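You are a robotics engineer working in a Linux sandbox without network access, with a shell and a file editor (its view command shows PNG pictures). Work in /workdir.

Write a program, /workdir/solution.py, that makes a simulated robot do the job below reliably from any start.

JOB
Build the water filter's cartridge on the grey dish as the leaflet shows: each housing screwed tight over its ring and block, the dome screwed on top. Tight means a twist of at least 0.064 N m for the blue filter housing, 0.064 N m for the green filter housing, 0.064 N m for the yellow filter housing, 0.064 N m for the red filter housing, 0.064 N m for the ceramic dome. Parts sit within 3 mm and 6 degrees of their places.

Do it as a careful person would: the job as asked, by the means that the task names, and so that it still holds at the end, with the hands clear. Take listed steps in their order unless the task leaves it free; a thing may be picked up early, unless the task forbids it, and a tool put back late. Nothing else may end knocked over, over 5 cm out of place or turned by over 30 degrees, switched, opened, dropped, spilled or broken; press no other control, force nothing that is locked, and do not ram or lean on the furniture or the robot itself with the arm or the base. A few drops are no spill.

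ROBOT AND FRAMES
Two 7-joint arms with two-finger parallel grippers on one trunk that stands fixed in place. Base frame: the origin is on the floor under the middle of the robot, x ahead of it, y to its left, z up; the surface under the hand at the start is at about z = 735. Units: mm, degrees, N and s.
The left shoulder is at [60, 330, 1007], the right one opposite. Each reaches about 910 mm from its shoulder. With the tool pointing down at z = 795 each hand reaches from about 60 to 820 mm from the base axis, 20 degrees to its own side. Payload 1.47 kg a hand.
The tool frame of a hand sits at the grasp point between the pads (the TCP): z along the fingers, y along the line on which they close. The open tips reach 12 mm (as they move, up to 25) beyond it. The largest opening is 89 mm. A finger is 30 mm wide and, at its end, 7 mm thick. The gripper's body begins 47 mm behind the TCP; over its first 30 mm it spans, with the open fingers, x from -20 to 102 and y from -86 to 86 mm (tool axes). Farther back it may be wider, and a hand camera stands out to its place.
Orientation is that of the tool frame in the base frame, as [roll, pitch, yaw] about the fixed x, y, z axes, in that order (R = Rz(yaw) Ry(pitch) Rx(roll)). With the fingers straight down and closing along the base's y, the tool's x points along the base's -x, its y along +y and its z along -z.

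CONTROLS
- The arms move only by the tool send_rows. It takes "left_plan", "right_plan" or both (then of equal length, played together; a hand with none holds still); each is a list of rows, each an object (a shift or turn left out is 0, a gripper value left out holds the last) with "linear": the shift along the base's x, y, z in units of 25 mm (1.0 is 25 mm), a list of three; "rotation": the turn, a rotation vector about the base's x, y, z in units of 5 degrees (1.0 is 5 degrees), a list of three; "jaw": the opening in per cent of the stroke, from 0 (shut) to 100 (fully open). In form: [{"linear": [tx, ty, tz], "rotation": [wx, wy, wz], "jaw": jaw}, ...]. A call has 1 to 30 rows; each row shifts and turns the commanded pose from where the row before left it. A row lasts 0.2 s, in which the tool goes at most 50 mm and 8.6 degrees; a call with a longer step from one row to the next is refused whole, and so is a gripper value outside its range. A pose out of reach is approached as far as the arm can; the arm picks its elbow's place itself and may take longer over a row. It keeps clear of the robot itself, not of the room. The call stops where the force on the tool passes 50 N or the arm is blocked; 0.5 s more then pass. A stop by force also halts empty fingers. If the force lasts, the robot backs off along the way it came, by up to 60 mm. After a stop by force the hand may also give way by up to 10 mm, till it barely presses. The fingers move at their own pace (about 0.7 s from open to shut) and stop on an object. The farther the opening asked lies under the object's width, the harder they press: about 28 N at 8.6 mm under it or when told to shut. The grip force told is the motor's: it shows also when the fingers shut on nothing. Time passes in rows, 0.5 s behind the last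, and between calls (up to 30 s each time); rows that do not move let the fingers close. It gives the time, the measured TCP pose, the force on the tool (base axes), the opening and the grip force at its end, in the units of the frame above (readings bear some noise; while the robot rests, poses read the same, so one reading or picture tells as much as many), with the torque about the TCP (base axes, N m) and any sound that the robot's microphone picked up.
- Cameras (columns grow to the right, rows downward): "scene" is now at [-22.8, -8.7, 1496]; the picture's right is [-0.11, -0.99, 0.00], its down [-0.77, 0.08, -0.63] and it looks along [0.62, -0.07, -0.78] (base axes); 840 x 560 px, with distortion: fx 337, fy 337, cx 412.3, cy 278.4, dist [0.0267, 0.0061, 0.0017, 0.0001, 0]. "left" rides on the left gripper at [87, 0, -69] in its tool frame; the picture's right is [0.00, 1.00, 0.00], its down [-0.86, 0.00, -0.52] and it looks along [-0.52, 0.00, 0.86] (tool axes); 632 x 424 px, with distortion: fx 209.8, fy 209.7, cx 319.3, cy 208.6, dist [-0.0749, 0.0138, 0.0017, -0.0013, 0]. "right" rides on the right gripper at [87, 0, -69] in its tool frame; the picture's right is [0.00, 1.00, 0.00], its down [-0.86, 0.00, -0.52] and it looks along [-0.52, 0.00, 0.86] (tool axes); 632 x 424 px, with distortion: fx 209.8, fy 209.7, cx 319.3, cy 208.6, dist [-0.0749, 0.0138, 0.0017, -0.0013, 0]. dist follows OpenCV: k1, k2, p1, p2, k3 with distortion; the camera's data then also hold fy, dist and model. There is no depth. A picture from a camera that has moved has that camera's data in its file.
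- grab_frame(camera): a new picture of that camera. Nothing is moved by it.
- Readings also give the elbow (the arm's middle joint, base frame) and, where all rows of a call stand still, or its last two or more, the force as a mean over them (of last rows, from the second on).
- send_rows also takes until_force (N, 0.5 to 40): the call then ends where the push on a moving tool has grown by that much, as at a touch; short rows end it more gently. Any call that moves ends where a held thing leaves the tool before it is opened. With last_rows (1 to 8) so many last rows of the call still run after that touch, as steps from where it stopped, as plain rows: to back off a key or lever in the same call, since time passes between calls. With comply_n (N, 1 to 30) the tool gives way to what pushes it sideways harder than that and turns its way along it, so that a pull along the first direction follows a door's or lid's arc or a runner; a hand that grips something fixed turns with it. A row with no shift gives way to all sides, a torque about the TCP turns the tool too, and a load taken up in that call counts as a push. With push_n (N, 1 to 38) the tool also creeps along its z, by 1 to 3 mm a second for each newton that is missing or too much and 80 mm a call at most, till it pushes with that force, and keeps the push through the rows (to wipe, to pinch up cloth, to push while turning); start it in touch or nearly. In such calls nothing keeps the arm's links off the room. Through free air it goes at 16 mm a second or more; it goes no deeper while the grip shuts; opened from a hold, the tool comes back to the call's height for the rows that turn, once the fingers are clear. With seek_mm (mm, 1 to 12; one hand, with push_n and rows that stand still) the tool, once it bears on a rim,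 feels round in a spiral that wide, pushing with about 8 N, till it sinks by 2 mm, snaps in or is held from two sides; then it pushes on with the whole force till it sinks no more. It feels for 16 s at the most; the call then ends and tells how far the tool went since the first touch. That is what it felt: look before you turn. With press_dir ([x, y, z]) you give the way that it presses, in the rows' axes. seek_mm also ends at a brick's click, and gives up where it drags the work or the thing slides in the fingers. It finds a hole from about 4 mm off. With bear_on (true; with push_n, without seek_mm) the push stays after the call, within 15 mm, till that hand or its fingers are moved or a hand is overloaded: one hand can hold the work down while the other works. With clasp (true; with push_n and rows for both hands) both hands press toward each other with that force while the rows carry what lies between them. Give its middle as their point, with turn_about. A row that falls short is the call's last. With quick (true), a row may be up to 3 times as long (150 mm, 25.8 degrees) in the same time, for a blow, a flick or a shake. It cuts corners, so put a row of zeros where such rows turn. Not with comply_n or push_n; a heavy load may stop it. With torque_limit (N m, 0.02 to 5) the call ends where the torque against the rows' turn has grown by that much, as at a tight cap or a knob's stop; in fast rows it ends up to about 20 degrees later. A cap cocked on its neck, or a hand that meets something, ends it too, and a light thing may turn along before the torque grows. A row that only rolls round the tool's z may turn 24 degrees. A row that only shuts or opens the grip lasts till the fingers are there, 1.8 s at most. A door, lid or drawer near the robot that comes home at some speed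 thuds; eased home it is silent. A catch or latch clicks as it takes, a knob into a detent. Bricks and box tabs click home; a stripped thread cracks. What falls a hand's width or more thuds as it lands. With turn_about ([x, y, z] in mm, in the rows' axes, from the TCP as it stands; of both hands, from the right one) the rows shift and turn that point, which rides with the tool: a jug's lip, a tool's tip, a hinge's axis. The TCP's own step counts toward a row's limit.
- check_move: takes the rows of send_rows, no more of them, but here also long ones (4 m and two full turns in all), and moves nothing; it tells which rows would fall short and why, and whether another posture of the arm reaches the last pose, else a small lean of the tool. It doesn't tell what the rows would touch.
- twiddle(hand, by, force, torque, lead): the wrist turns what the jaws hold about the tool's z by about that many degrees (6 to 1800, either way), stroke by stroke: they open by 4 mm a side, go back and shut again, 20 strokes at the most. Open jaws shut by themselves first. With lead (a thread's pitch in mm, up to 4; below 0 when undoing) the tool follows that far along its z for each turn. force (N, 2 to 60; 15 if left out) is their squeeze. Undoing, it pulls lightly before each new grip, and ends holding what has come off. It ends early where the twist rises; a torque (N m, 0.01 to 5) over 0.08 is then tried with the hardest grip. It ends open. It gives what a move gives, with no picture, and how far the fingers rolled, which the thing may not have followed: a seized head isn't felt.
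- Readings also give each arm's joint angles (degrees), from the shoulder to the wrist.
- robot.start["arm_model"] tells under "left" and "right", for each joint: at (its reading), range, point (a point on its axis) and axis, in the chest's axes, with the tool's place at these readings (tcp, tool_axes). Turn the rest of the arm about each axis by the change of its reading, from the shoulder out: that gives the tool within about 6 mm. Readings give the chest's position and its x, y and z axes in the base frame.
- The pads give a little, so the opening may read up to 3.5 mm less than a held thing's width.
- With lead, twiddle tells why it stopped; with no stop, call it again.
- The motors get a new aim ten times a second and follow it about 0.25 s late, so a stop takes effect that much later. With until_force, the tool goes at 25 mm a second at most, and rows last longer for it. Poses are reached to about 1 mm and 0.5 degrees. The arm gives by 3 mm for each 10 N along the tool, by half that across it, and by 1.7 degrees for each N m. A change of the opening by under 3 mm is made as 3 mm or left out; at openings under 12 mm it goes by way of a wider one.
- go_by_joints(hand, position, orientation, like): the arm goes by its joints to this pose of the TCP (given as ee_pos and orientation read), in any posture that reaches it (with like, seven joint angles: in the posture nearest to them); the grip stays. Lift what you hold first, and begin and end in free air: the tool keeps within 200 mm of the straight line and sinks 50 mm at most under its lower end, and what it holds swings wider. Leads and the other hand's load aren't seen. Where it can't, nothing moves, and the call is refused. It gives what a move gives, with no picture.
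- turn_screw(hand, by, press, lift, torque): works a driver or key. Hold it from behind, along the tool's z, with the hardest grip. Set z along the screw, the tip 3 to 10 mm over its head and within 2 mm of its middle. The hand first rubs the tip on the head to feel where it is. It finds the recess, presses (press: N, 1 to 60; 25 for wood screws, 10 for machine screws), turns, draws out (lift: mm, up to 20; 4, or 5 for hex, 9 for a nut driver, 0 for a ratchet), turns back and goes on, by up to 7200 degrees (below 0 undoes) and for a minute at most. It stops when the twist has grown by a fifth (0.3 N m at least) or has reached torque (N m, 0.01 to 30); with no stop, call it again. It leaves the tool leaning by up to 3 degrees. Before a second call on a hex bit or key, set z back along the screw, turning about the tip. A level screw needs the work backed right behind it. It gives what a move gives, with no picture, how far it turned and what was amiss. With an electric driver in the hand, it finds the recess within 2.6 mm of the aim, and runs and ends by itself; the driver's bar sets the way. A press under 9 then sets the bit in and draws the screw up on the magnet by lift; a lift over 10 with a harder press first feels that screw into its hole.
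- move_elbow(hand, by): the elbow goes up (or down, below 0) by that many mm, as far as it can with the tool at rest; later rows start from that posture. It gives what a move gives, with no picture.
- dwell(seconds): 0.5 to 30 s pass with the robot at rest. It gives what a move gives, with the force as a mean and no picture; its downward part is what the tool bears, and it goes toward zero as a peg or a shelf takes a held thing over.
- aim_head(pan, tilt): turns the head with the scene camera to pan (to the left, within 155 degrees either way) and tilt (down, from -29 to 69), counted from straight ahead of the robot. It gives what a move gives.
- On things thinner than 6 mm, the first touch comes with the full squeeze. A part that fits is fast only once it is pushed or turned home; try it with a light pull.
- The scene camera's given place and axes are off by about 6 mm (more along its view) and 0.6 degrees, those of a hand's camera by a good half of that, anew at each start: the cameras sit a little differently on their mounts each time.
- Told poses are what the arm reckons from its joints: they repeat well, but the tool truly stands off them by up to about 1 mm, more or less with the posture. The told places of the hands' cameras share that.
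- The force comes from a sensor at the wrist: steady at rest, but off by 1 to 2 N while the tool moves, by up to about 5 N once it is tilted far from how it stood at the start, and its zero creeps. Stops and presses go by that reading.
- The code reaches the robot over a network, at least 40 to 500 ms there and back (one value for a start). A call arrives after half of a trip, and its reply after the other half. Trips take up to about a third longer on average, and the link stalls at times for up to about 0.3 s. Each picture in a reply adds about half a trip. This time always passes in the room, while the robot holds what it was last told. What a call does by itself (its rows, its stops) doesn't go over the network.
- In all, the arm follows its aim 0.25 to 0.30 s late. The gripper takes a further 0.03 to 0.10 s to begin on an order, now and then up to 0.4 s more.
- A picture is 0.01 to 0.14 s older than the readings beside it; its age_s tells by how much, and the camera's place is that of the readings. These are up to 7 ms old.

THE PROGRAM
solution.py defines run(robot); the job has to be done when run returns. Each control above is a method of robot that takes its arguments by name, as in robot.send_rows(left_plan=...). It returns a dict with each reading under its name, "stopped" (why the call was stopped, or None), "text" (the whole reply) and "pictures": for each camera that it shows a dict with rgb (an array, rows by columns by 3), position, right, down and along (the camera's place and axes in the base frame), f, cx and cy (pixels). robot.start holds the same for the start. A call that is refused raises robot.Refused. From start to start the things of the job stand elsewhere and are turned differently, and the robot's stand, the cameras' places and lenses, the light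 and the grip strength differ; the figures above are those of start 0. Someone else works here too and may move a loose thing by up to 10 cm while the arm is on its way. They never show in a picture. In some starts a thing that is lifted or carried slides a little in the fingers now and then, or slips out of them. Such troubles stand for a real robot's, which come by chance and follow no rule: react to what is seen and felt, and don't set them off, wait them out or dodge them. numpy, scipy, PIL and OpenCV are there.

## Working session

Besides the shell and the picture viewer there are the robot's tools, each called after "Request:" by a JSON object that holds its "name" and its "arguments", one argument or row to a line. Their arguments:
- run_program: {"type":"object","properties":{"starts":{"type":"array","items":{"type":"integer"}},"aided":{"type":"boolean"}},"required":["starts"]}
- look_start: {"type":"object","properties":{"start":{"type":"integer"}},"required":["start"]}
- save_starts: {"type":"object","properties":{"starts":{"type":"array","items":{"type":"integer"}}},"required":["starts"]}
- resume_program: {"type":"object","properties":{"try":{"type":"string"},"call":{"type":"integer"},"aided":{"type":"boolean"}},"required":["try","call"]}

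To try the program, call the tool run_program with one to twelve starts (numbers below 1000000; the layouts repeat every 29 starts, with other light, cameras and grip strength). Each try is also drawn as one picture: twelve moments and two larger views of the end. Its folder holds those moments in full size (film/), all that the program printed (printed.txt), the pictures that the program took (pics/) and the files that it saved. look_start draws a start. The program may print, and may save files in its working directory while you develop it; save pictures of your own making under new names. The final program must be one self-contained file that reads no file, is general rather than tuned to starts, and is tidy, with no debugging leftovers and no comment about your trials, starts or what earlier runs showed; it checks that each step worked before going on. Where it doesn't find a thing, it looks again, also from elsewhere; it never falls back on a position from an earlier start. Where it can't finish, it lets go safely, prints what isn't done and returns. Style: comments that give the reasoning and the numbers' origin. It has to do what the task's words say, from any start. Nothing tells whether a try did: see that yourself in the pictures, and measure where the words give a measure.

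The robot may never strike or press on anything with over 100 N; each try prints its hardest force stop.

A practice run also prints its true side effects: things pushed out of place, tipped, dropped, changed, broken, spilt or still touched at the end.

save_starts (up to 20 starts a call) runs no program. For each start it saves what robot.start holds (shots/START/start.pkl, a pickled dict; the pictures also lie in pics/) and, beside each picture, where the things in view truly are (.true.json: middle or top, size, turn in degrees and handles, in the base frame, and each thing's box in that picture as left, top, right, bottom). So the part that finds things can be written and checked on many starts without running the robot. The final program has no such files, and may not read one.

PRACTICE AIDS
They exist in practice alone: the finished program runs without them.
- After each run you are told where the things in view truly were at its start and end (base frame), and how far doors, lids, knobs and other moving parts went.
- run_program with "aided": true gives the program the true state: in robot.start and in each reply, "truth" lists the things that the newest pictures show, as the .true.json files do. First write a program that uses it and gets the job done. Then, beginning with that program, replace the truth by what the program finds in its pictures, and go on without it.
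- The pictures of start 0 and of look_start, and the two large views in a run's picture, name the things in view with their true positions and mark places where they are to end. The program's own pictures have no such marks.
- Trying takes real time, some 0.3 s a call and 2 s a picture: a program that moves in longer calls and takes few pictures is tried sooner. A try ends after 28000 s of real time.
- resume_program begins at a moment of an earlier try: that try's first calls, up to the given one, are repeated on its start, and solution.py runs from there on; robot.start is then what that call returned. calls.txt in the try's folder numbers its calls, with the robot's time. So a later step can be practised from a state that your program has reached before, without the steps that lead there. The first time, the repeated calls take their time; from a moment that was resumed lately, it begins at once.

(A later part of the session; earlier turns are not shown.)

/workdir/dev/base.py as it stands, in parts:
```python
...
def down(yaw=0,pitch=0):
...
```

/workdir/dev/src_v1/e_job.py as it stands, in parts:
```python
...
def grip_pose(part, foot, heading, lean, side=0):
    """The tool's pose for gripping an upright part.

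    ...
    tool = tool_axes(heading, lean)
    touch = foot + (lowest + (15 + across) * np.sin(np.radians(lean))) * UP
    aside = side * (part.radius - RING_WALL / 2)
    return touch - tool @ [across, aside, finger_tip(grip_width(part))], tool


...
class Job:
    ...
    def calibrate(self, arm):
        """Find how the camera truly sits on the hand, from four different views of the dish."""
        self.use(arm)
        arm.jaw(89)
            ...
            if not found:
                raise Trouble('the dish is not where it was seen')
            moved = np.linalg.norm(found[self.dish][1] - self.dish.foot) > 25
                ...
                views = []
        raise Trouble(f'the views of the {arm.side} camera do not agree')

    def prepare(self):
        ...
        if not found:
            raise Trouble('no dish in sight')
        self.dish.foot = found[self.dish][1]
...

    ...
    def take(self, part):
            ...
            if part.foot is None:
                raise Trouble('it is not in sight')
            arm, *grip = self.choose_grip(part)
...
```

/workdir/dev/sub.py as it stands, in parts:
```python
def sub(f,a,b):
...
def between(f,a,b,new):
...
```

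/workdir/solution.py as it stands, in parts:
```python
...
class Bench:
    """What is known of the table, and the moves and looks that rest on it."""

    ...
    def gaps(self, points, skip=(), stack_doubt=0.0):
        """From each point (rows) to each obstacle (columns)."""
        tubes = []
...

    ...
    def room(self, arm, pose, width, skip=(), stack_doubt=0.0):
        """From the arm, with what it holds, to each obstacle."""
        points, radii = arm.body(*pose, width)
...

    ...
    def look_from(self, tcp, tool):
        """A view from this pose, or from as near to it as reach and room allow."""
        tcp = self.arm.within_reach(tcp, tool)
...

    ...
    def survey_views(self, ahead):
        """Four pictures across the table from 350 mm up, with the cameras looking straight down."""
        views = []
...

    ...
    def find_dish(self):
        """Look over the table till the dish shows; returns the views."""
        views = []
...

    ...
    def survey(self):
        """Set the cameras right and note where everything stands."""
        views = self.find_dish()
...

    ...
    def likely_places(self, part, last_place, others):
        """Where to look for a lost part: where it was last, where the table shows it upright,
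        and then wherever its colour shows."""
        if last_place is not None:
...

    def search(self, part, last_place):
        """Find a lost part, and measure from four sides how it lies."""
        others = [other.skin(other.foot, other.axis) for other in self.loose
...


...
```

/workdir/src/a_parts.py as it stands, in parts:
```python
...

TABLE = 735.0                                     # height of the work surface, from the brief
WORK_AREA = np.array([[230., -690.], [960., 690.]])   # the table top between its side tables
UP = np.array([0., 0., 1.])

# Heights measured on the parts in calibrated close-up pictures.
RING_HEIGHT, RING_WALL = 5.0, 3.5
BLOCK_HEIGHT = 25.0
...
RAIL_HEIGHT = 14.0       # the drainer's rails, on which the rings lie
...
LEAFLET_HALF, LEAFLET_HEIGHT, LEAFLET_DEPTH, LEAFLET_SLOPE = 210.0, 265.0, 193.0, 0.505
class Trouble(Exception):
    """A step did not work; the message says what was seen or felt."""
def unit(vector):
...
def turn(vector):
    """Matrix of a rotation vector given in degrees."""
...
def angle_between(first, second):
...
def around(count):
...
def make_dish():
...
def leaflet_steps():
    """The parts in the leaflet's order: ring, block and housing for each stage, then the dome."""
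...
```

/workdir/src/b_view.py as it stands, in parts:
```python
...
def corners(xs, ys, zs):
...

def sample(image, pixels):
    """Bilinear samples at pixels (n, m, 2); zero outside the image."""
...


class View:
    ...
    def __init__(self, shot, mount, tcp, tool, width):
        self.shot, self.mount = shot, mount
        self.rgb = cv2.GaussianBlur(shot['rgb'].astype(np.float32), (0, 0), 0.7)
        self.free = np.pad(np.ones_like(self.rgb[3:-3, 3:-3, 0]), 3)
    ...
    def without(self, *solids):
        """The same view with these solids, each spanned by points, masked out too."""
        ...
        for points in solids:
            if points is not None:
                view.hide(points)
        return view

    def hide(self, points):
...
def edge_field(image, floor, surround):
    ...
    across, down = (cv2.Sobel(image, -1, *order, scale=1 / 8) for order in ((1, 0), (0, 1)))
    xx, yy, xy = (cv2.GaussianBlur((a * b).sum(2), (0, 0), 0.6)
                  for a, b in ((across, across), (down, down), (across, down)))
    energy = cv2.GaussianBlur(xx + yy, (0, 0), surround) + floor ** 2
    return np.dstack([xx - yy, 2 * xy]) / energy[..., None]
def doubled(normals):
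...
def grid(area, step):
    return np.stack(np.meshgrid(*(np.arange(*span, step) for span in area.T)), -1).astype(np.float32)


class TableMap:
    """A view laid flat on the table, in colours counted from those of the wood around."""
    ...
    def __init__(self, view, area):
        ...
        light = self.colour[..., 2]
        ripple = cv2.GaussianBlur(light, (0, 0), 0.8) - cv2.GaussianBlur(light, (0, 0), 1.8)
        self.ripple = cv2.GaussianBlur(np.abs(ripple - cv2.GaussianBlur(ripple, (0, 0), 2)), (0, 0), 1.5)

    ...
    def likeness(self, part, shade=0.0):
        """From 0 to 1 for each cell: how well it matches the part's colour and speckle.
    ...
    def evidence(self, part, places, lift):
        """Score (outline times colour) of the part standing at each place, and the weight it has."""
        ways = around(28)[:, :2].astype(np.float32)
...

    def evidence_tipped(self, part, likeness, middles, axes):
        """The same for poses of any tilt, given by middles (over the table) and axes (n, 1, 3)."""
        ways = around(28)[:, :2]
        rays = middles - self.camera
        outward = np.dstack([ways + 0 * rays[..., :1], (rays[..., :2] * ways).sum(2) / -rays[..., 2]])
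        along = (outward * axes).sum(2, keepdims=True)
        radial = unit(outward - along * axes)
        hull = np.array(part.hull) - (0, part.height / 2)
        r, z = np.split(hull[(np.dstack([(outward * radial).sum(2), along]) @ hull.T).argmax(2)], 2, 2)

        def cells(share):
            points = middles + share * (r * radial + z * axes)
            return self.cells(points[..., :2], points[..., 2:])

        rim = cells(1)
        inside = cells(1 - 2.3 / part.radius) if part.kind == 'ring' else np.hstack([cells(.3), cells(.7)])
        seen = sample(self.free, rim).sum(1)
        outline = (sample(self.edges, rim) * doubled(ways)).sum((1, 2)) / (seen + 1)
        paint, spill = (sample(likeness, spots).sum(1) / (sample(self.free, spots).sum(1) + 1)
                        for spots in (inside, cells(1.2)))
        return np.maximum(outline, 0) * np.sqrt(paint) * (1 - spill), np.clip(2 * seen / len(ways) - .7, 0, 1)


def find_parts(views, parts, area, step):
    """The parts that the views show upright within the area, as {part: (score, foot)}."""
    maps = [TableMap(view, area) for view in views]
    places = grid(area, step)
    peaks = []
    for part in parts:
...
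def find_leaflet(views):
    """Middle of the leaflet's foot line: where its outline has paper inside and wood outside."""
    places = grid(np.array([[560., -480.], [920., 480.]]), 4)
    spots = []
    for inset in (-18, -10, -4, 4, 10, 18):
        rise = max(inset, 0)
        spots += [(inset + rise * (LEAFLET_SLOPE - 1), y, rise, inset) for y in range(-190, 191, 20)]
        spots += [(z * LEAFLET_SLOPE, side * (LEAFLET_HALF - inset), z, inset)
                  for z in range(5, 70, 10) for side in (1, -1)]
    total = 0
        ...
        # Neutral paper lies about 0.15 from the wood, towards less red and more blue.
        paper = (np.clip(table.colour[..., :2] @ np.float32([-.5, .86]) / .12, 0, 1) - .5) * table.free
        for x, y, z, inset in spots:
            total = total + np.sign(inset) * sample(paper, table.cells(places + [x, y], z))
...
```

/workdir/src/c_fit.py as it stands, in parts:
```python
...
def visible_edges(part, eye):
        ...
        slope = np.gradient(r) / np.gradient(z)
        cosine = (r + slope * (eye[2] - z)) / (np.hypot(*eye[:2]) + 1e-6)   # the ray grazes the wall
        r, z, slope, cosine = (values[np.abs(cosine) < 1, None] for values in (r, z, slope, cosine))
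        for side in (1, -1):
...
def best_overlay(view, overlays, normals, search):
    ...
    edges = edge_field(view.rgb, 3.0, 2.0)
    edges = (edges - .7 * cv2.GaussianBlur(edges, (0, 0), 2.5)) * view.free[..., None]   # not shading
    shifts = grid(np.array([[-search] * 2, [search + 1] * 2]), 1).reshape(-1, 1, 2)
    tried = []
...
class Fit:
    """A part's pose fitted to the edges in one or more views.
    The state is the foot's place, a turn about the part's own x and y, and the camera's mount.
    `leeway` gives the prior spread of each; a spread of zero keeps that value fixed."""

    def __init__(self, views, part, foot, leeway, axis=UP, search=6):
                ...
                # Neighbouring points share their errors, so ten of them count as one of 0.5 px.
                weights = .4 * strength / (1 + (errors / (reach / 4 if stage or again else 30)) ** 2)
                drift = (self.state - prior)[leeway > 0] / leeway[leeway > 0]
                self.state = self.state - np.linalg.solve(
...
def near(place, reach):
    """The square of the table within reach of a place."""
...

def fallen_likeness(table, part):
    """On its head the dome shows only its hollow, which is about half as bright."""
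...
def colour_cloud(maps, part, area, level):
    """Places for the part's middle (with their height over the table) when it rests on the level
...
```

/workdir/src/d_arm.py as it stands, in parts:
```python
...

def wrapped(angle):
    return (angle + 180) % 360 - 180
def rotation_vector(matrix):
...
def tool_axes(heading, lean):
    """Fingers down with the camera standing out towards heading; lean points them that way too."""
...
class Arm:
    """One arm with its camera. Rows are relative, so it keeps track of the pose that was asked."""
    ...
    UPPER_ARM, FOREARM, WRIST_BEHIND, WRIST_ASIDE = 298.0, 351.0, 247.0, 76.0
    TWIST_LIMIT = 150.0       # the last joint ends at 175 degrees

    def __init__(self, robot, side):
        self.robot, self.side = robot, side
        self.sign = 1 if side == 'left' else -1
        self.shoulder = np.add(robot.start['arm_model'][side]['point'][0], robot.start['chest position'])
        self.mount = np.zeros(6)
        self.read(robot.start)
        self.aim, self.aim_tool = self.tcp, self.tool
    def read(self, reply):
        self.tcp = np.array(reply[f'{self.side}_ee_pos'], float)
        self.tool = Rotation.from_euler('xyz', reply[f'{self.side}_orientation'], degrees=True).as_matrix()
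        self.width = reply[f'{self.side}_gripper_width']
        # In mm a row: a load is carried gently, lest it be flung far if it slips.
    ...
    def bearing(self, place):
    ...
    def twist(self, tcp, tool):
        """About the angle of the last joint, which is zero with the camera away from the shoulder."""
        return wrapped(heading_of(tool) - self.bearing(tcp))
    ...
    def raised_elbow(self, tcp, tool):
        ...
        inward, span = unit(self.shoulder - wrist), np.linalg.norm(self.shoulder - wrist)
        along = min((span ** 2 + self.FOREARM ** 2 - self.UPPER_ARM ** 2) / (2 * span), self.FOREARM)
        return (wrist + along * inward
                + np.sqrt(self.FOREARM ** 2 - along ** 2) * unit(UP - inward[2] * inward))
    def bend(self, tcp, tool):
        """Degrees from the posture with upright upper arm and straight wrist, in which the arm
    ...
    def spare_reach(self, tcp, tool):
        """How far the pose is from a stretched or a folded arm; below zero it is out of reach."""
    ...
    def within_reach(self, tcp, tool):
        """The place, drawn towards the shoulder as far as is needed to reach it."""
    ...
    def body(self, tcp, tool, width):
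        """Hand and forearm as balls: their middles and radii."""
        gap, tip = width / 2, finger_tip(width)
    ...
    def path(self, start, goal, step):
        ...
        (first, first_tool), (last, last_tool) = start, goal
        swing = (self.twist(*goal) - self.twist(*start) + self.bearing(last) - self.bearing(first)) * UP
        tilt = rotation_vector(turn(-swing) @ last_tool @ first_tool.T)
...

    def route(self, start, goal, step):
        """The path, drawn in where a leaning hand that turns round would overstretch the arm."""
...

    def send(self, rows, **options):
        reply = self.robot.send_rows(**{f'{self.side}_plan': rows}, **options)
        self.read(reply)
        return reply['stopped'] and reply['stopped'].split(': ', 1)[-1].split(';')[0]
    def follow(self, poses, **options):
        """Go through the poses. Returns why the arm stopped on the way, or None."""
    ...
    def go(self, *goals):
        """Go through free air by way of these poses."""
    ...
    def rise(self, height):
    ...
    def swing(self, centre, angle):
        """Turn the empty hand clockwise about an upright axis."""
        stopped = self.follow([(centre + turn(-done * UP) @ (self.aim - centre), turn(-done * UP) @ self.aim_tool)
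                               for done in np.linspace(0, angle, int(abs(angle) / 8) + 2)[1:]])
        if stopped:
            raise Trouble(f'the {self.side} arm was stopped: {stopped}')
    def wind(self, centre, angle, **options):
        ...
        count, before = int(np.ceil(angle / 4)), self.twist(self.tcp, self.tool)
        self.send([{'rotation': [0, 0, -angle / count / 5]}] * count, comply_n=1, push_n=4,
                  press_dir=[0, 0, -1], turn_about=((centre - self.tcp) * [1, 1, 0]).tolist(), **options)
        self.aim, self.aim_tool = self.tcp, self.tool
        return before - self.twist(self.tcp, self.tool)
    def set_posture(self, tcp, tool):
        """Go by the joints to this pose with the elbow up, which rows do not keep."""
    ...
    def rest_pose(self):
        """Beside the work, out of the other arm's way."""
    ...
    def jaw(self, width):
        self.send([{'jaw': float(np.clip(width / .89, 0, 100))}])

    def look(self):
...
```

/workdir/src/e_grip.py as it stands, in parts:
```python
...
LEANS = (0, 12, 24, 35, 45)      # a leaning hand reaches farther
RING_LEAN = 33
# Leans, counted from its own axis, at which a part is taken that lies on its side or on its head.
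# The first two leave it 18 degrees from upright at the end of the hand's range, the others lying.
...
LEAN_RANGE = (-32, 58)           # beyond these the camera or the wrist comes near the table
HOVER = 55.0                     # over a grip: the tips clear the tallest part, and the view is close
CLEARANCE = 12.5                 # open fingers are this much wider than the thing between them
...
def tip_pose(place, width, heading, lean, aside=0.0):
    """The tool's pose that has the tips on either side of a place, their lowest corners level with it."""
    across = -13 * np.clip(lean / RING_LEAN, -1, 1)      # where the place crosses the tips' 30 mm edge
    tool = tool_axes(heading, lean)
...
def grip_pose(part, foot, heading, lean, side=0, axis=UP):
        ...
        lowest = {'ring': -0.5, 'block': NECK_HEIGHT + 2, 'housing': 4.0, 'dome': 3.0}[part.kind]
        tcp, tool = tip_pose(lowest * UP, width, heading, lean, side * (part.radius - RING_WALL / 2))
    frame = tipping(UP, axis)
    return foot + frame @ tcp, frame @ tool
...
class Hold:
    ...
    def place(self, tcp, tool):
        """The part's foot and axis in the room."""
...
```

```bash
cd /workdir && cat > /tmp/e6.py <<'E'
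exec(open('/workdir/dev/sub.py').read())
A,B,C,D,G,F,J='a_parts.py','b_view.py','c_fit.py','d_arm.py','e_grip.py','f_bench.py','g_job.py'
# ---- views
sub(B,'''            if points is not None:
                view.hide(points)
''','''            view.hide(points)
''')
sub(B,'''    return np.stack(np.meshgrid(*(np.arange(*span, step) for span in area.T)), -1).astype(np.float32)
''','''    ticks = [np.arange(*span, step) for span in area.T]
    return np.stack(np.meshgrid(*ticks), -1).astype(np.float32)
''')
sub(B,'''def sample(image, pixels):''','''def smooth(image, spread):
    return cv2.GaussianBlur(image, (0, 0), spread)


def sample(image, pixels):''')
sub(B,"cv2.GaussianBlur(shot['rgb'].astype(np.float32), (0, 0), 0.7)","smooth(shot['rgb'].astype(np.float32), 0.7)")
sub(B,"cv2.GaussianBlur((a * b).sum(2), (0, 0), 0.6)","smooth((a * b).sum(2), 0.6)")
sub(B,"cv2.GaussianBlur(xx + yy, (0, 0), surround)","smooth(xx + yy, surround)")
sub(B,"cv2.GaussianBlur(light, (0, 0), 0.8) - cv2.GaussianBlur(light, (0, 0), 1.8)","smooth(light, 0.8) - smooth(light, 1.8)       # the size of a block's grains")
sub(B,"cv2.GaussianBlur(np.abs(ripple - cv2.GaussianBlur(ripple, (0, 0), 2)), (0, 0), 1.5)","smooth(np.abs(ripple - smooth(ripple, 2)), 1.5)")
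sub(B,'''"""Score (outline times colour) of the part standing at each place, and the weight it has."""''','''"""Score (outline times colour) of the part standing at each place, and the view's weight
        there: that grows with the share of the outline in sight and with the sight's steepness."""''')
between(B,'    def evidence_tipped','def find_parts','''    def evidence_tipped(self, part, likeness, middles, axes):
        """The same for poses of any tilt, given by middles (over the table) and axes."""
        middles, axes, ways = middles[:, None], axes[:, None], around(28)[:, :2]
        rays = middles - self.camera
        # The outline is made of the hull's farthest points in each direction across the ray.
        outward = np.dstack([ways + 0 * rays[..., :1],
                             (rays[..., :2] * ways).sum(2) / -rays[..., 2]])
        along = (outward * axes).sum(2, keepdims=True)
        radial = unit(outward - along * axes)
        hull = np.array(part.hull) - (0, part.height / 2)
        farthest = (np.dstack([(outward * radial).sum(2), along]) @ hull.T).argmax(2)
        r, z = np.split(hull[farthest], 2, 2)

        def cells(*shares):
            points = np.hstack([middles + share * (r * radial + z * axes) for share in shares])
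            return self.cells(points[..., :2], points[..., 2:])

        rim = cells(1)
        inside = cells(1 - 2.3 / part.radius) if part.kind == 'ring' else cells(.3, .7)
        seen = sample(self.free, rim).sum(1)
        outline = (sample(self.edges, rim) * doubled(ways)).sum((1, 2)) / (seen + 1)
        paint, spill = (sample(likeness, spots).sum(1) / (sample(self.free, spots).sum(1) + 1)
                        for spots in (inside, cells(1.2)))
        score = np.maximum(outline, 0) * np.sqrt(paint) * (1 - spill)
        return score, np.clip(2 * seen / len(ways) - .7, 0, 1)


''')
sub(B,'''        spots += [(inset + rise * (LEAFLET_SLOPE - 1), y, rise, inset) for y in range(-190, 191, 20)]
''','''        spots += [(inset + rise * (LEAFLET_SLOPE - 1), y, rise, inset)
                  for y in range(-190, 191, 20)]
''')
sub(B,'''        paper = (np.clip(table.colour[..., :2] @ np.float32([-.5, .86]) / .12, 0, 1) - .5) * table.free
''','''        neutral = np.clip(table.colour[..., :2] @ np.float32([-.5, .86]) / .12, 0, 1)
        paper = (neutral - .5) * table.free
''')
sub(B,'''[920., 480.]]), 4)
''','''[920., 480.]]), 4)       # the table's far half
''')
# ---- fits
sub(C,'''        cosine = (r + slope * (eye[2] - z)) / (np.hypot(*eye[:2]) + 1e-6)   # the ray grazes the wall
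''','''        cosine = (r + slope * (eye[2] - z)) / (np.hypot(*eye[:2]) + 1e-6)     # where rays graze it
''')
sub(C,'''    edges = (edges - .7 * cv2.GaussianBlur(edges, (0, 0), 2.5)) * view.free[..., None]   # not shading
''','''    edges = (edges - .7 * smooth(edges, 2.5)) * view.free[..., None]     # wide slopes are shading
''')
sub(C,'''                weights = .4 * strength / (1 + (errors / (reach / 4 if stage or again else 30)) ** 2)
''','''                # After the first step, points that lie far off count ever less.
                doubt = (errors / (reach / 4 if stage or again else 30)) ** 2
                weights = .4 * strength / (1 + doubt)
''')
sub(C,'''a spread of zero keeps that value fixed."""''','''a spread of zero keeps that value fixed.
    `support` is the share of the model's edges that the pictures show to within a pixel."""''')
between(C,'def fallen_likeness',None,'''def colour_cloud(maps, likes, part, area, level):
    """Places for the part's middle (with their height over the table) when it rests on the level
    or up to 32 mm higher, and how much of its colour shows there."""
    places, heights = grid(area, 4), level - TABLE + part.height / 2 + np.arange(0, 33, 8)
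    blobs = [smooth(like, part.radius / TableMap.STEP / 2) for like in likes]
    shown = [sum(sample(blob, table.cells(places, z)) for table, blob in zip(maps, blobs))
             / (sum(sample(table.free, table.cells(places, z)) for table in maps) + .5)
             for z in heights]
    points = [np.dstack([places, np.full(places.shape[:2], z)]) for z in heights]
    return np.reshape(points, (-1, 3)), np.ravel(shown).astype(float)


def find_fallen(views, part, place):
    """Score and fit of the part however it lies. For each way of lying, poses are drawn where its
    colour shows and the best are varied less and less; the fit to its edges then decides."""
    area = near(place, STRAY)
    maps = [TableMap(view, area) for view in views]
    # On its head the dome shows only its hollow, which is little more than half as bright.
    likes = [table.likeness(part, shade=.55 * (part.kind == 'dome')) for table in maps]
    points, shown = colour_cloud(maps, likes, part, area, place[2])
    odds = shown ** 3 + 1e-12
    hull = np.array(part.hull) - (0, part.height / 2)
    chance = np.random.default_rng(0)
    tilts = [17, 40, 90] + [120, 155] * part.threaded      # rings and blocks have no wrong way up
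    seeds = [turn(tilt * way) @ UP for tilt in tilts for way in around(7)]
    results = []
    for seed in [UP] + seeds + [-UP] * part.threaded:
        tipped = int(abs(seed[2]) < 1)
        middles = points[chance.choice(len(points), 1500, p=odds / odds.sum())]
        axes = np.tile(seed, (len(middles), 1))
        for keep, spread in ((80, 3), (50, 2), (30, 1.3), (20, .7), (1, 0)):
            depths = np.c_[np.hypot(axes[:, 0], axes[:, 1]), -axes[:, 2]] @ hull.T
            middles[:, 2] = np.maximum(middles[:, 2], depths.max(1))    # nothing is under the table
            scores, weights = np.stack([table.evidence_tipped(part, like, middles, axes)
                                        for table, like in zip(maps, likes)], 1)
            scores = (scores * weights).sum(0) / (weights.sum(0) + .3)
            best = np.argsort(-scores)[:keep].repeat(10)
            noise = spread * chance.normal(size=(2, len(best), 3))
            noise[:, ::10] = 0
            middles, axes = middles[best] + noise[0], unit(axes[best] + tipped * noise[1] / 30)
        foot, axis = middles[0] + TABLE * UP - axes[0] * part.height / 2, axes[0]
        for _ in range(2):
            fit = Fit(views, part, foot, [2, 2, 2] + [6, 6] * tipped, axis, search=0)
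            foot, axis = fit.foot, fit.axis
        results.append((scores.max() ** .5 * fit.support, fit))
    return max(results, key=lambda result: result[0])
''')
sub(A,'''UP = np.array([0., 0., 1.])
''','''UP = np.array([0., 0., 1.])
STRAY = 130.0            # a thing is sought this far from its last place: it may be moved by 100
''')
sub(A,'''TABLE = 735.0                                     # height of the work surface, from the brief
WORK_AREA = np.array([[230., -690.], [960., 690.]])   # the table top between its side tables
UP = np.array([0., 0., 1.])
''','''UP = np.array([0., 0., 1.])
WORK_AREA = np.array([[230., -690.], [960., 690.]])      # the table top between its side tables
TABLE = 735.0            # height of the work surface, from the brief
''')
# ---- arm
sub(D,'''        self.shoulder = np.add(robot.start['arm_model'][side]['point'][0], robot.start['chest position'])
''','''        self.shoulder = np.add(robot.start['arm_model'][side]['point'][0],
                               robot.start['chest position'])
''')
sub(D,'''        self.tool = Rotation.from_euler('xyz', reply[f'{self.side}_orientation'], degrees=True).as_matrix()
''','''        angles = reply[f'{self.side}_orientation']
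        self.tool = Rotation.from_euler('xyz', angles, degrees=True).as_matrix()
''')
sub(D,'''About the angle of the last joint, which is zero with the camera away from the shoulder.''','''About the last joint's angle, which is zero with the camera away from the shoulder.''')
sub(D,'''        along = min((span ** 2 + self.FOREARM ** 2 - self.UPPER_ARM ** 2) / (2 * span), self.FOREARM)
''','''        along = (span ** 2 + self.FOREARM ** 2 - self.UPPER_ARM ** 2) / (2 * span)
        along = min(along, self.FOREARM)
''')
between(D,'''        swing = (self.twist(*goal)''','    def route','''        swing = UP * (self.twist(*goal) + self.bearing(last)
                      - self.twist(*start) - self.bearing(first))
        tilt = rotation_vector(turn(-swing) @ last_tool @ first_tool.T)
        count = np.ceil(max(np.linalg.norm(last - first) / step,
                            np.linalg.norm(swing + tilt) / self.ROW_TURN, 1e-6))
        return [(first + (last - first) * done, turn(swing * done) @ turn(tilt * done) @ first_tool)
                for done in np.arange(1, count + 1) / count]

''')
sub(D,'''175 degrees
''','''175 degrees
    ROW_TURN = 8.0            # a row may turn 8.6 degrees
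''')
sub(D,'''        stopped = self.follow([(centre + turn(-done * UP) @ (self.aim - centre), turn(-done * UP) @ self.aim_tool)
                               for done in np.linspace(0, angle, int(abs(angle) / 8) + 2)[1:]])
''','''        steps = np.linspace(0, angle, int(abs(angle) / self.ROW_TURN) + 2)[1:]
        stopped = self.follow([(centre + turned @ (self.aim - centre), turned @ self.aim_tool)
                               for turned in (turn(-step * UP) for step in steps)])
''')
sub(D,'''        self.send([{'rotation': [0, 0, -angle / count / 5]}] * count, comply_n=1, push_n=4,
                  press_dir=[0, 0, -1], turn_about=((centre - self.tcp) * [1, 1, 0]).tolist(), **options)
''','''        pivot = (centre - self.tcp) * [1, 1, 0]
        self.send([{'rotation': [0, 0, -angle / count / 5]}] * count, turn_about=pivot.tolist(),
                  comply_n=1, push_n=4, press_dir=[0, 0, -1], **options)
''')
sub(D,'''    def send(self, rows, **options):
''','''    def send(self, rows, **options):
        """Send rows (in units of 25 mm and 5 degrees); returns why the arm stopped, or None."""
''')
sub(D,'''        """Hand and forearm as balls: their middles and radii."""''','''        """Hand and forearm as balls: their middles and radii. The hand's sizes are the brief's."""''')
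sub(D,"np.clip(width / .89, 0, 100)","np.clip(100 * width / FULL_OPENING, 0, 100)")
sub(D,'''def wrapped(angle):''','''FULL_OPENING = 89.0


def wrapped(angle):''')
# ---- grips
sub(G,"# over a grip: the tips clear the tallest part, and the view is close","# over a grip: the tips clear the tallest part, the view is close")
sub(G,'''"""The tool's pose that has the tips on either side of a place, their lowest corners level with it."""''','''"""The pose with the tips on either side of a place and their lowest corners level with it."""''')
sub(G,"      # where the place crosses the tips' 30 mm edge","      # the place along the tips' 30 mm edge")
sub(G,'''        tcp, tool = tip_pose(lowest * UP, width, heading, lean, side * (part.radius - RING_WALL / 2))
''','''        aside = side * (part.radius - RING_WALL / 2)
        tcp, tool = tip_pose(lowest * UP, width, heading, lean, aside)
''')
sub(G,"RING_LEAN = 33\n","RING_LEAN = 33                   # flat fingers would straighten the wall, and strike the neck\n")
E
python3 /tmp/e6.py; cat src/f_bench.py src/g_job.py | grep -n "89\b" | cut -c1-140
```

```text
42:        return np.max([.89 * (z * LEAFLET_SLOPE - x), np.abs(y) - LEAFLET_HALF,
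133:        arm.jaw(89)
214:            self.arm.jaw(89)
436:                arm, tip_pose(seat, 2 * part.radius, heading, lean), 89, self.built + [part]))
450:            arm.jaw(89)
451:            self.travel(*tip_pose(self.seat(part) + (part.height + 45) * UP, 89, (first + last) / 2, lean))
502:                    arm.jaw(2 * part.radius + CLEARANCE if down else 89)
```

```bash
cd /workdir && sed -i "s/# flat fingers would straighten the wall, and strike the neck/# upright, the tips' whole width would press its wall straight/" src/e_grip.py && cat > src/f_bench.py <<'E'


# ------------------------------------------------------------- moving and looking over the table

SURVEY_LINES = (590, 400)        # over the middle of the table, then over its near part
# Twist, lean and height of four views so unlike that they fix depth and the camera's mount.
VIEWPOINTS = ((0, 0, 130), (-70, 0, 70), (40, 30, 85), (70, 0, 70))


class Bench:
    """What is known of the table, and the moves and looks that rest on it."""

    def __init__(self, robot):
        self.robot = robot
        self.arms = [Arm(robot, side) for side in ('left', 'right')]
        self.arm = None              # the one at work; the other rests
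        self.hold = None
        self.dish, self.loose = make_dish(), leaflet_steps()
        self.built = [self.dish]
        self.dish_lost = False
        self.leaflet = None
        self.drainer = []            # middles of discs that cover it

    def gaps(self, points, skip=(), stack_doubt=0.0):
        """From each point (rows) to each obstacle (columns)."""
        tubes = []
        for part in self.loose + self.built:
            if part.foot is not None and part not in skip:
                doubt = stack_doubt * (part in self.built)
                tubes += [(*part.foot[:2], inner - doubt if inner else -np.inf, outer + doubt,
                           part.foot[2] + top) for inner, outer, _, top in part.tubes]
        if not any(part.kind == 'ring' for part in skip):
            tubes += [(*place, -np.inf, 50, TABLE + RAIL_HEIGHT) for place in self.drainer]
        x, y, inner, outer, top = np.reshape(tubes, (-1, 5)).T
        radial = np.hypot(points[:, :1] - x, points[:, 1:2] - y)
        gaps = np.max([radial - outer, inner - radial, points[:, 2:] - top], 0)
        if self.leaflet is None:
            return gaps
        x, y, z = (points - self.leaflet).T
        to_leaflet = np.max([(z * LEAFLET_SLOPE - x) / np.hypot(1, LEAFLET_SLOPE),
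                             np.abs(y) - LEAFLET_HALF, z - LEAFLET_HEIGHT, x - LEAFLET_DEPTH], 0)
        return np.column_stack([gaps, to_leaflet - 10])       # it may stand askew

    def room(self, arm, pose, width, skip=(), stack_doubt=0.0):
        """From the arm, with what it holds, to each obstacle."""
        points, radii = arm.body(*pose, width)
        if self.hold:
            skin = self.hold.skin(*pose)
            points, radii = np.vstack([points, skin]), np.r_[radii, np.zeros(len(skin))]
        return (self.gaps(points, skip, stack_doubt) - radii[:, None]).min(0)

    def awkwardness(self, arm, pose, width, skip):
        """Zero for a pose with room all round and well within reach, over 100 for a doubtful one.
        Places are known to about 4 mm, so a smaller gap costs far more than one under 15 mm."""
        tcp, tool = pose
        spare = min(arm.spare_reach(tcp, tool), arm.spare_reach(tcp + HOVER * UP, tool))
        lean = angle_between(tool[:, 2], -UP)
        if spare < 0 or abs(arm.twist(*pose)) > arm.TWIST_LIMIT - lean + 1:
            return np.inf
        room = self.room(arm, pose, width, skip)
        return (2 * max(20 - spare, 0) + 2 * max(35 - arm.bend(*pose), 0)
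                + (2 * np.maximum(15 - room, 0) + 30 * np.maximum(4 - room, 0)).sum())

    def use(self, arm):
        if self.arm is not None and self.arm is not arm:
            self.travel(*self.arm.rest_pose())
        self.arm = arm

    def travel(self, tcp, tool):
        """Go up, across and down, so high that even a stack moved by 100 mm is cleared."""
        arm = self.arm
        for level in min(arm.aim[2], tcp[2]) + np.arange(0, 360, 15):
            ends = [(arm.within_reach(np.r_[place[:2], max(place[2], level)], axes), axes)
                    for place, axes in ((arm.aim, arm.aim_tool), (tcp, tool))]
            if all(self.room(arm, pose, arm.width, stack_doubt=100).min() > 15
                   for pose in arm.route(*ends, 15)):
                break
        arm.go(ends[0], *arm.route(*ends, arm.pace))
        if not self.hold and np.linalg.norm(arm.elbow - arm.raised_elbow(*ends[1])) > 70:
            arm.rise(50)         # a move by the joints may sink that far
            arm.set_posture(arm.aim, tool)
            dev('elbow', None, None, arm.elbow - arm.raised_elbow(arm.aim, tool))  #DEV
        if np.linalg.norm(arm.aim - tcp) > .1:
            arm.go((tcp, tool))

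    def look_from(self, tcp, tool):
        """A view from this pose, or from as near to it as reach and room allow."""
        tcp = self.arm.within_reach(tcp, tool)
        while self.room(self.arm, (tcp, tool), self.arm.width).min() < 20:
            tcp = self.arm.within_reach(tcp + 10 * UP, tool)
        self.travel(tcp, tool)
        return self.arm.look()

    def look_at(self, place, twist, lean, height):
        arm = self.arm
        tcp, heading = place + height * UP, arm.bearing(place)
        tool = tool_axes(heading + twist, lean)
        if np.linalg.norm((tcp - arm.shoulder)[:2]) > 690:     # too far for upright fingers
            tcp, tool = tcp + 15 * UP, tool_axes(heading + .6 * twist, 30)
        elif arm.spare_reach(tcp, tool) < 0:
            tool = tool_axes(heading + twist, 0)
        return self.look_from(tcp, tool)

    def survey_views(self, ahead):
        """Four pictures across the table from 350 mm up, with the cameras looking straight down."""
        views = []
        for arm in sorted(self.arms, key=lambda arm: arm is not self.arm):
            self.use(arm)
            arm.jaw(0)
            views += [self.look_from(np.array([ahead, arm.sign * y, 985.]), tool_axes(0, 28))
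                      for y in (350, 90)]
        return views

    def move_stack(self, foot):
        for part in self.built:
            part.foot = np.r_[foot[:2], TABLE if part is self.dish else part.foot[2]]

    def find_dish(self):
        """Look over the table till the dish shows; returns the views."""
        views = []
        for ahead in SURVEY_LINES:
            views += self.survey_views(ahead)
            found = find_parts(views, [self.dish], WORK_AREA, 4)
            if found:
                self.move_stack(found[self.dish][1])
                self.dish_lost = False
                return views
        raise Trouble('no dish in sight')

    def calibrate(self, arm):
        """Find how the camera truly sits on the hand, from four different views of the dish."""
        self.use(arm)
        arm.jaw(FULL_OPENING)
        views = []
        for _ in range(3 * len(VIEWPOINTS)):
            view = self.look_at(self.dish.foot, *VIEWPOINTS[len(views)])
            found = find_parts([view], [self.dish], near(self.dish.foot, STRAY), 3)
            if not found:
                raise Trouble('the dish is not where it was seen')
            moved = np.linalg.norm(found[self.dish][1] - self.dish.foot) > 25
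            self.dish.foot = found[self.dish][1]
            views = [] if moved else views + [view]
            if len(views) == len(VIEWPOINTS):
                # The spreads are the brief's for a hand camera, more along its view.
                fit = Fit(views, self.dish, self.dish.foot, [20, 20, 0, 0, 0, 4, 4, 8, .3, .3, .3],
                          search=25)
                dev('cal', self.dish, fit.foot, fit.support, fit.mount)  #DEV
                if fit.support > .62:      # a fit to the wrong circles explains only about half
                    arm.mount[:], self.dish.foot = fit.mount, fit.foot
                    return
                views = []
        raise Trouble(f'the views of the {arm.side} camera do not agree')

    def survey(self):
        """Set the cameras right and note where everything stands."""
        views = self.find_dish()
        self.leaflet = find_leaflet(views)
        for arm in reversed(self.arms):
            self.calibrate(arm)
        self.leaflet = find_leaflet(views)       # the views share the mounts, now set right
        dev('leaflet', None, self.leaflet)  #DEV
        found = find_parts(views, [self.dish] + self.loose, WORK_AREA, 3)
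        for part in self.loose:
            _, part.foot = found.get(part, (0, None))
            dev('seen', part, part.foot, _)  #DEV
        self.drainer = [part.foot[:2] + (0, shift) for part in self.loose for shift in (-22, 22)
                        if part.kind == 'ring' and part.foot is not None]
        return True

    def measure_stack(self, view, part, foot, axis):
        """Update the stack's place from the dish, whose circles are the largest and plainest; the
        part at foot may hide some of them. Returns whether it still stands where it stood."""
        if part.kind != 'ring':
            view = view.without(part.skin(foot, axis))
        model = replace(self.dish, tubes=[
            (inner, outer, other.foot[2] - TABLE + bottom, other.foot[2] - TABLE + top)
            for other in self.built for inner, outer, bottom, top in other.tubes])
        before = self.dish.foot
        found = find_parts([view], [self.dish], near(before, STRAY), 3)
        guesses = [before] + [place for _, place in found.values()]
        fit = max((Fit([view], model, guess, [5, 5], search=8) for guess in guesses),
                  key=lambda fit: fit.support)
        dev('stack', self.dish, fit.foot, fit.support, fit=fit)  #DEV
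        if fit.support < .45:        # the hand's shadow blurs some edges, but not most of them
            self.dish_lost = True
            raise Trouble('the dish is not where it was seen')
        self.move_stack(fit.foot)
        return np.linalg.norm(fit.foot - before) < 10

    def likely_places(self, part, last_place, others):
        """Where to look for a lost part: where it was last, where the table shows it upright,
        and then wherever its colour shows."""
        if last_place is not None:
            yield last_place
        views = [view for ahead in SURVEY_LINES for view in self.survey_views(ahead)]
        found = find_parts(views, [self.dish] + self.loose, WORK_AREA, 3)
        if part in found:
            yield np.r_[found[part][1][:2], TABLE]
        area = WORK_AREA + [[-40, -100], [40, 100]]       # it may have rolled to the very edge
        sheet = corners((0,), (-LEAFLET_HALF - 10, LEAFLET_HALF + 10), (0, LEAFLET_HEIGHT))
        sheet[:, 0] = sheet[:, 2] * LEAFLET_SLOPE - 10
        decoys = others + [self.leaflet + sheet]          # the leaflet pictures all the parts
        decoys += [other.skin(other.foot, UP) for other in self.built[1:]]
        maps = [TableMap(view.without(*decoys), area) for view in views]
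        likes = [table.likeness(part) for table in maps]
        points, shown = colour_cloud(maps, likes, part, area, TABLE)
        for _ in range(3):
            peak = points[shown.argmax()]
            yield np.r_[peak[:2], TABLE]
            shown[np.linalg.norm(points - peak, axis=1) < 100] = 0

    def search(self, part, last_place):
        """Find a lost part, and measure from four sides how it lies."""
        others = [other.skin(other.foot, other.axis) for other in self.loose
                  if other.foot is not None and other.kind != 'ring']
        for place in self.likely_places(part, last_place, others):
            self.use(min(self.arms, key=lambda arm: np.linalg.norm(place - arm.shoulder)))
            self.arm.jaw(FULL_OPENING)
            views = [self.look_at(place + 35 * UP, *viewpoint).without(*others)
                     for viewpoint in VIEWPOINTS]
            score, fit = find_fallen(views, part, place)
            dev('fallen', part, None, score, place, fit.foot + fit.axis * part.height / 2 - SPY[0].T.get(part.name, {'centre': 0})['centre'], angle_between(fit.axis, UP), fit=fit)  #DEV
            if score > .28:      # more than bare wood or another part can give
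                part.foot, part.axis = fit.foot, fit.axis
                return
        raise Trouble('it is not in sight')
E
sed -n 1,400p src/g_job.py | sed -n '18,50p;120,185p'
```

```text
        """Where the part's foot belongs."""
        return np.r_[self.dish.foot[:2], self.floor + RING_SEAT * (part.kind == 'housing')]

    # ---- taking a part and putting it down

    def choose_grip(self, part):
        """The arm, heading, lean and side that suit best, both here and over the stack."""
        ring, seat, width = part.kind == 'ring', self.seat(part), open_width(part)
        leans = (RING_LEAN,) if ring else LEANS + (-20,) + RIGHTING_LEANS * int(part.axis[2] < .9)
        ground = part.skin(part.foot, part.axis)[:, 2].min()
        options = []
        for arm, lean in itertools.product(self.arms, leans):
            onward = min(self.awkwardness(arm, grip_pose(part, seat, arm.bearing(seat) + twist, lean),
                                          width, self.built + [part]) for twist in range(-90, 91, 30))
            onward = min(onward, 100) + 100 * (abs(lean) > 90)       # 100 for each further grip
            for heading, side in itertools.product(range(-180, 180, 10), (1, -1) if ring else (0,)):
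                tcp, tool = pose = grip_pose(part, part.foot, heading, lean, side, part.axis)
                points, radii = arm.body(*pose, width)
                if ((points[:, 2] - radii).min() < ground - 2
                        or not LEAN_RANGE[0] - 1 < lean_of(tool) < LEAN_RANGE[1] + 1):
                    continue
                cost = (self.awkwardness(arm, pose, width, [part]) + onward
                        + angle_between(tool[:, 2], -UP) + abs(arm.twist(*pose)) / 15
                        + np.linalg.norm(tcp - arm.shoulder) / 50)
                cost += 60 * sum(np.linalg.norm(tcp - place) < 15 and abs(tool[:, 1] @ axes[:, 1]) > .9
                                 for place, axes in self.failed_grips)
                if ring and abs(ground - TABLE - RAIL_HEIGHT) < 2:      # close between the rails
                    cost += min(abs(heading), 30)
                options.append((cost, arm, heading, lean, side))
        cost, *grip = min(options, key=lambda option: option[0], default=[np.inf])
        if cost == np.inf:
            raise Trouble('it is out of reach')
        dev('grip', part, None, cost, grip[0].side, grip[1:])  #DEV
            options.append((costs[index] + cost, tcp, tool))
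        return min(options, key=lambda option: option[0])[1:]

    def put_down(self):
        """Put the held part on the table, as upright as may be, to take it anew from there."""
        arm, hold, part = self.arm, self.hold, self.hold.part
        tcp, tool = self.free_spot()
        self.travel(tcp + HOVER * UP, tool)
        arm.feel(tcp - 5 * UP, 3, 3)
        foot, axis = hold.place(arm.tcp, arm.tool)
        self.last_place = np.r_[foot[:2], TABLE]
        if axis[2] > .85:        # from up to 30 degrees it rocks back onto its foot
            part.foot, part.axis = self.last_place, UP
            self.release()
        else:                    # on its side it rolls a little, and a touch would tip it over
            self.release(3 * CLEARANCE)
        dev('put', part, foot, axis)  #DEV

    def let_go(self):
        """After any trouble: free the hand without dropping what it still holds."""
        arm, hold = self.arm, self.hold
        arm.send([{}] * 3)       # time for the fingers to shut, if they are empty
        arm.aim, arm.aim_tool = arm.tcp, arm.tool
        if hold and arm.width > max(grip_width(hold.part) - SQUEEZE, 0) + 1.2:
            self.put_down()
            return
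        if hold:
            self.last_place = np.r_[hold.place(arm.tcp, arm.tool)[0][:2], TABLE]
            self.on_stack = np.linalg.norm((self.last_place - self.dish.foot)[:2]) < 25
        self.release()

    # ---- setting it on the stack

    def heading_over_stack(self):
        """The heading at which the held part is best set on, or None if this grip cannot do it."""
        arm, hold = self.arm, self.hold
        seat = self.seat(hold.part)
        now = arm.twist(arm.tcp, arm.tool)
        cost, twist = min((abs(twist - now) / 15 + self.awkwardness(
            arm, hold.pose_for(seat, arm.bearing(seat) + twist), open_width(hold.part), self.built), twist)
            for twist in range(-120, 121, 10))
        return arm.bearing(seat) + twist if cost < 100 and LEAN_RANGE[0] < hold.lean < LEAN_RANGE[1] else None

    def measure_hold(self, view):
        """A ring turns and tips in the pinch; the other parts can only be off sideways."""
        arm, hold = self.arm, self.hold
        foot, axis = hold.place(arm.tcp, arm.tool)
        view, leeway = (view, [3, 3, 1, 6, 6]) if hold.part.kind == 'ring' else (view.unmasked(), [3, 3])
        fit = Fit([view], hold.part, foot, leeway, axis)
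        dev('expect', hold.part, foot)  #DEV
        dev('held', hold.part, fit.foot, fit.support, fit.state[3:5], fit=fit)  #DEV
        if fit.support > .33:        # a true fit has 0.4 or more; else the grip's own reckoning stands
            hold.foot, hold.axis = (fit.foot - arm.tcp) @ arm.tool, fit.axis @ arm.tool

    def set_on(self, part):
        arm, hold = self.arm, self.hold
        top = max(other.foot[2] + other.height for other in self.built)
        for _ in range(4):
            heading = self.heading_over_stack()
            if heading is None:
                self.put_down()
                return
            # The neck is seen through a ring, but only beside a solid part.
            back = 0 if part.kind == 'ring' else 40 * spokes(np.radians(heading))
            self.travel(*hold.pose_for(np.r_[self.dish.foot[:2], top + 25] - back, heading))
            view = arm.look()
```

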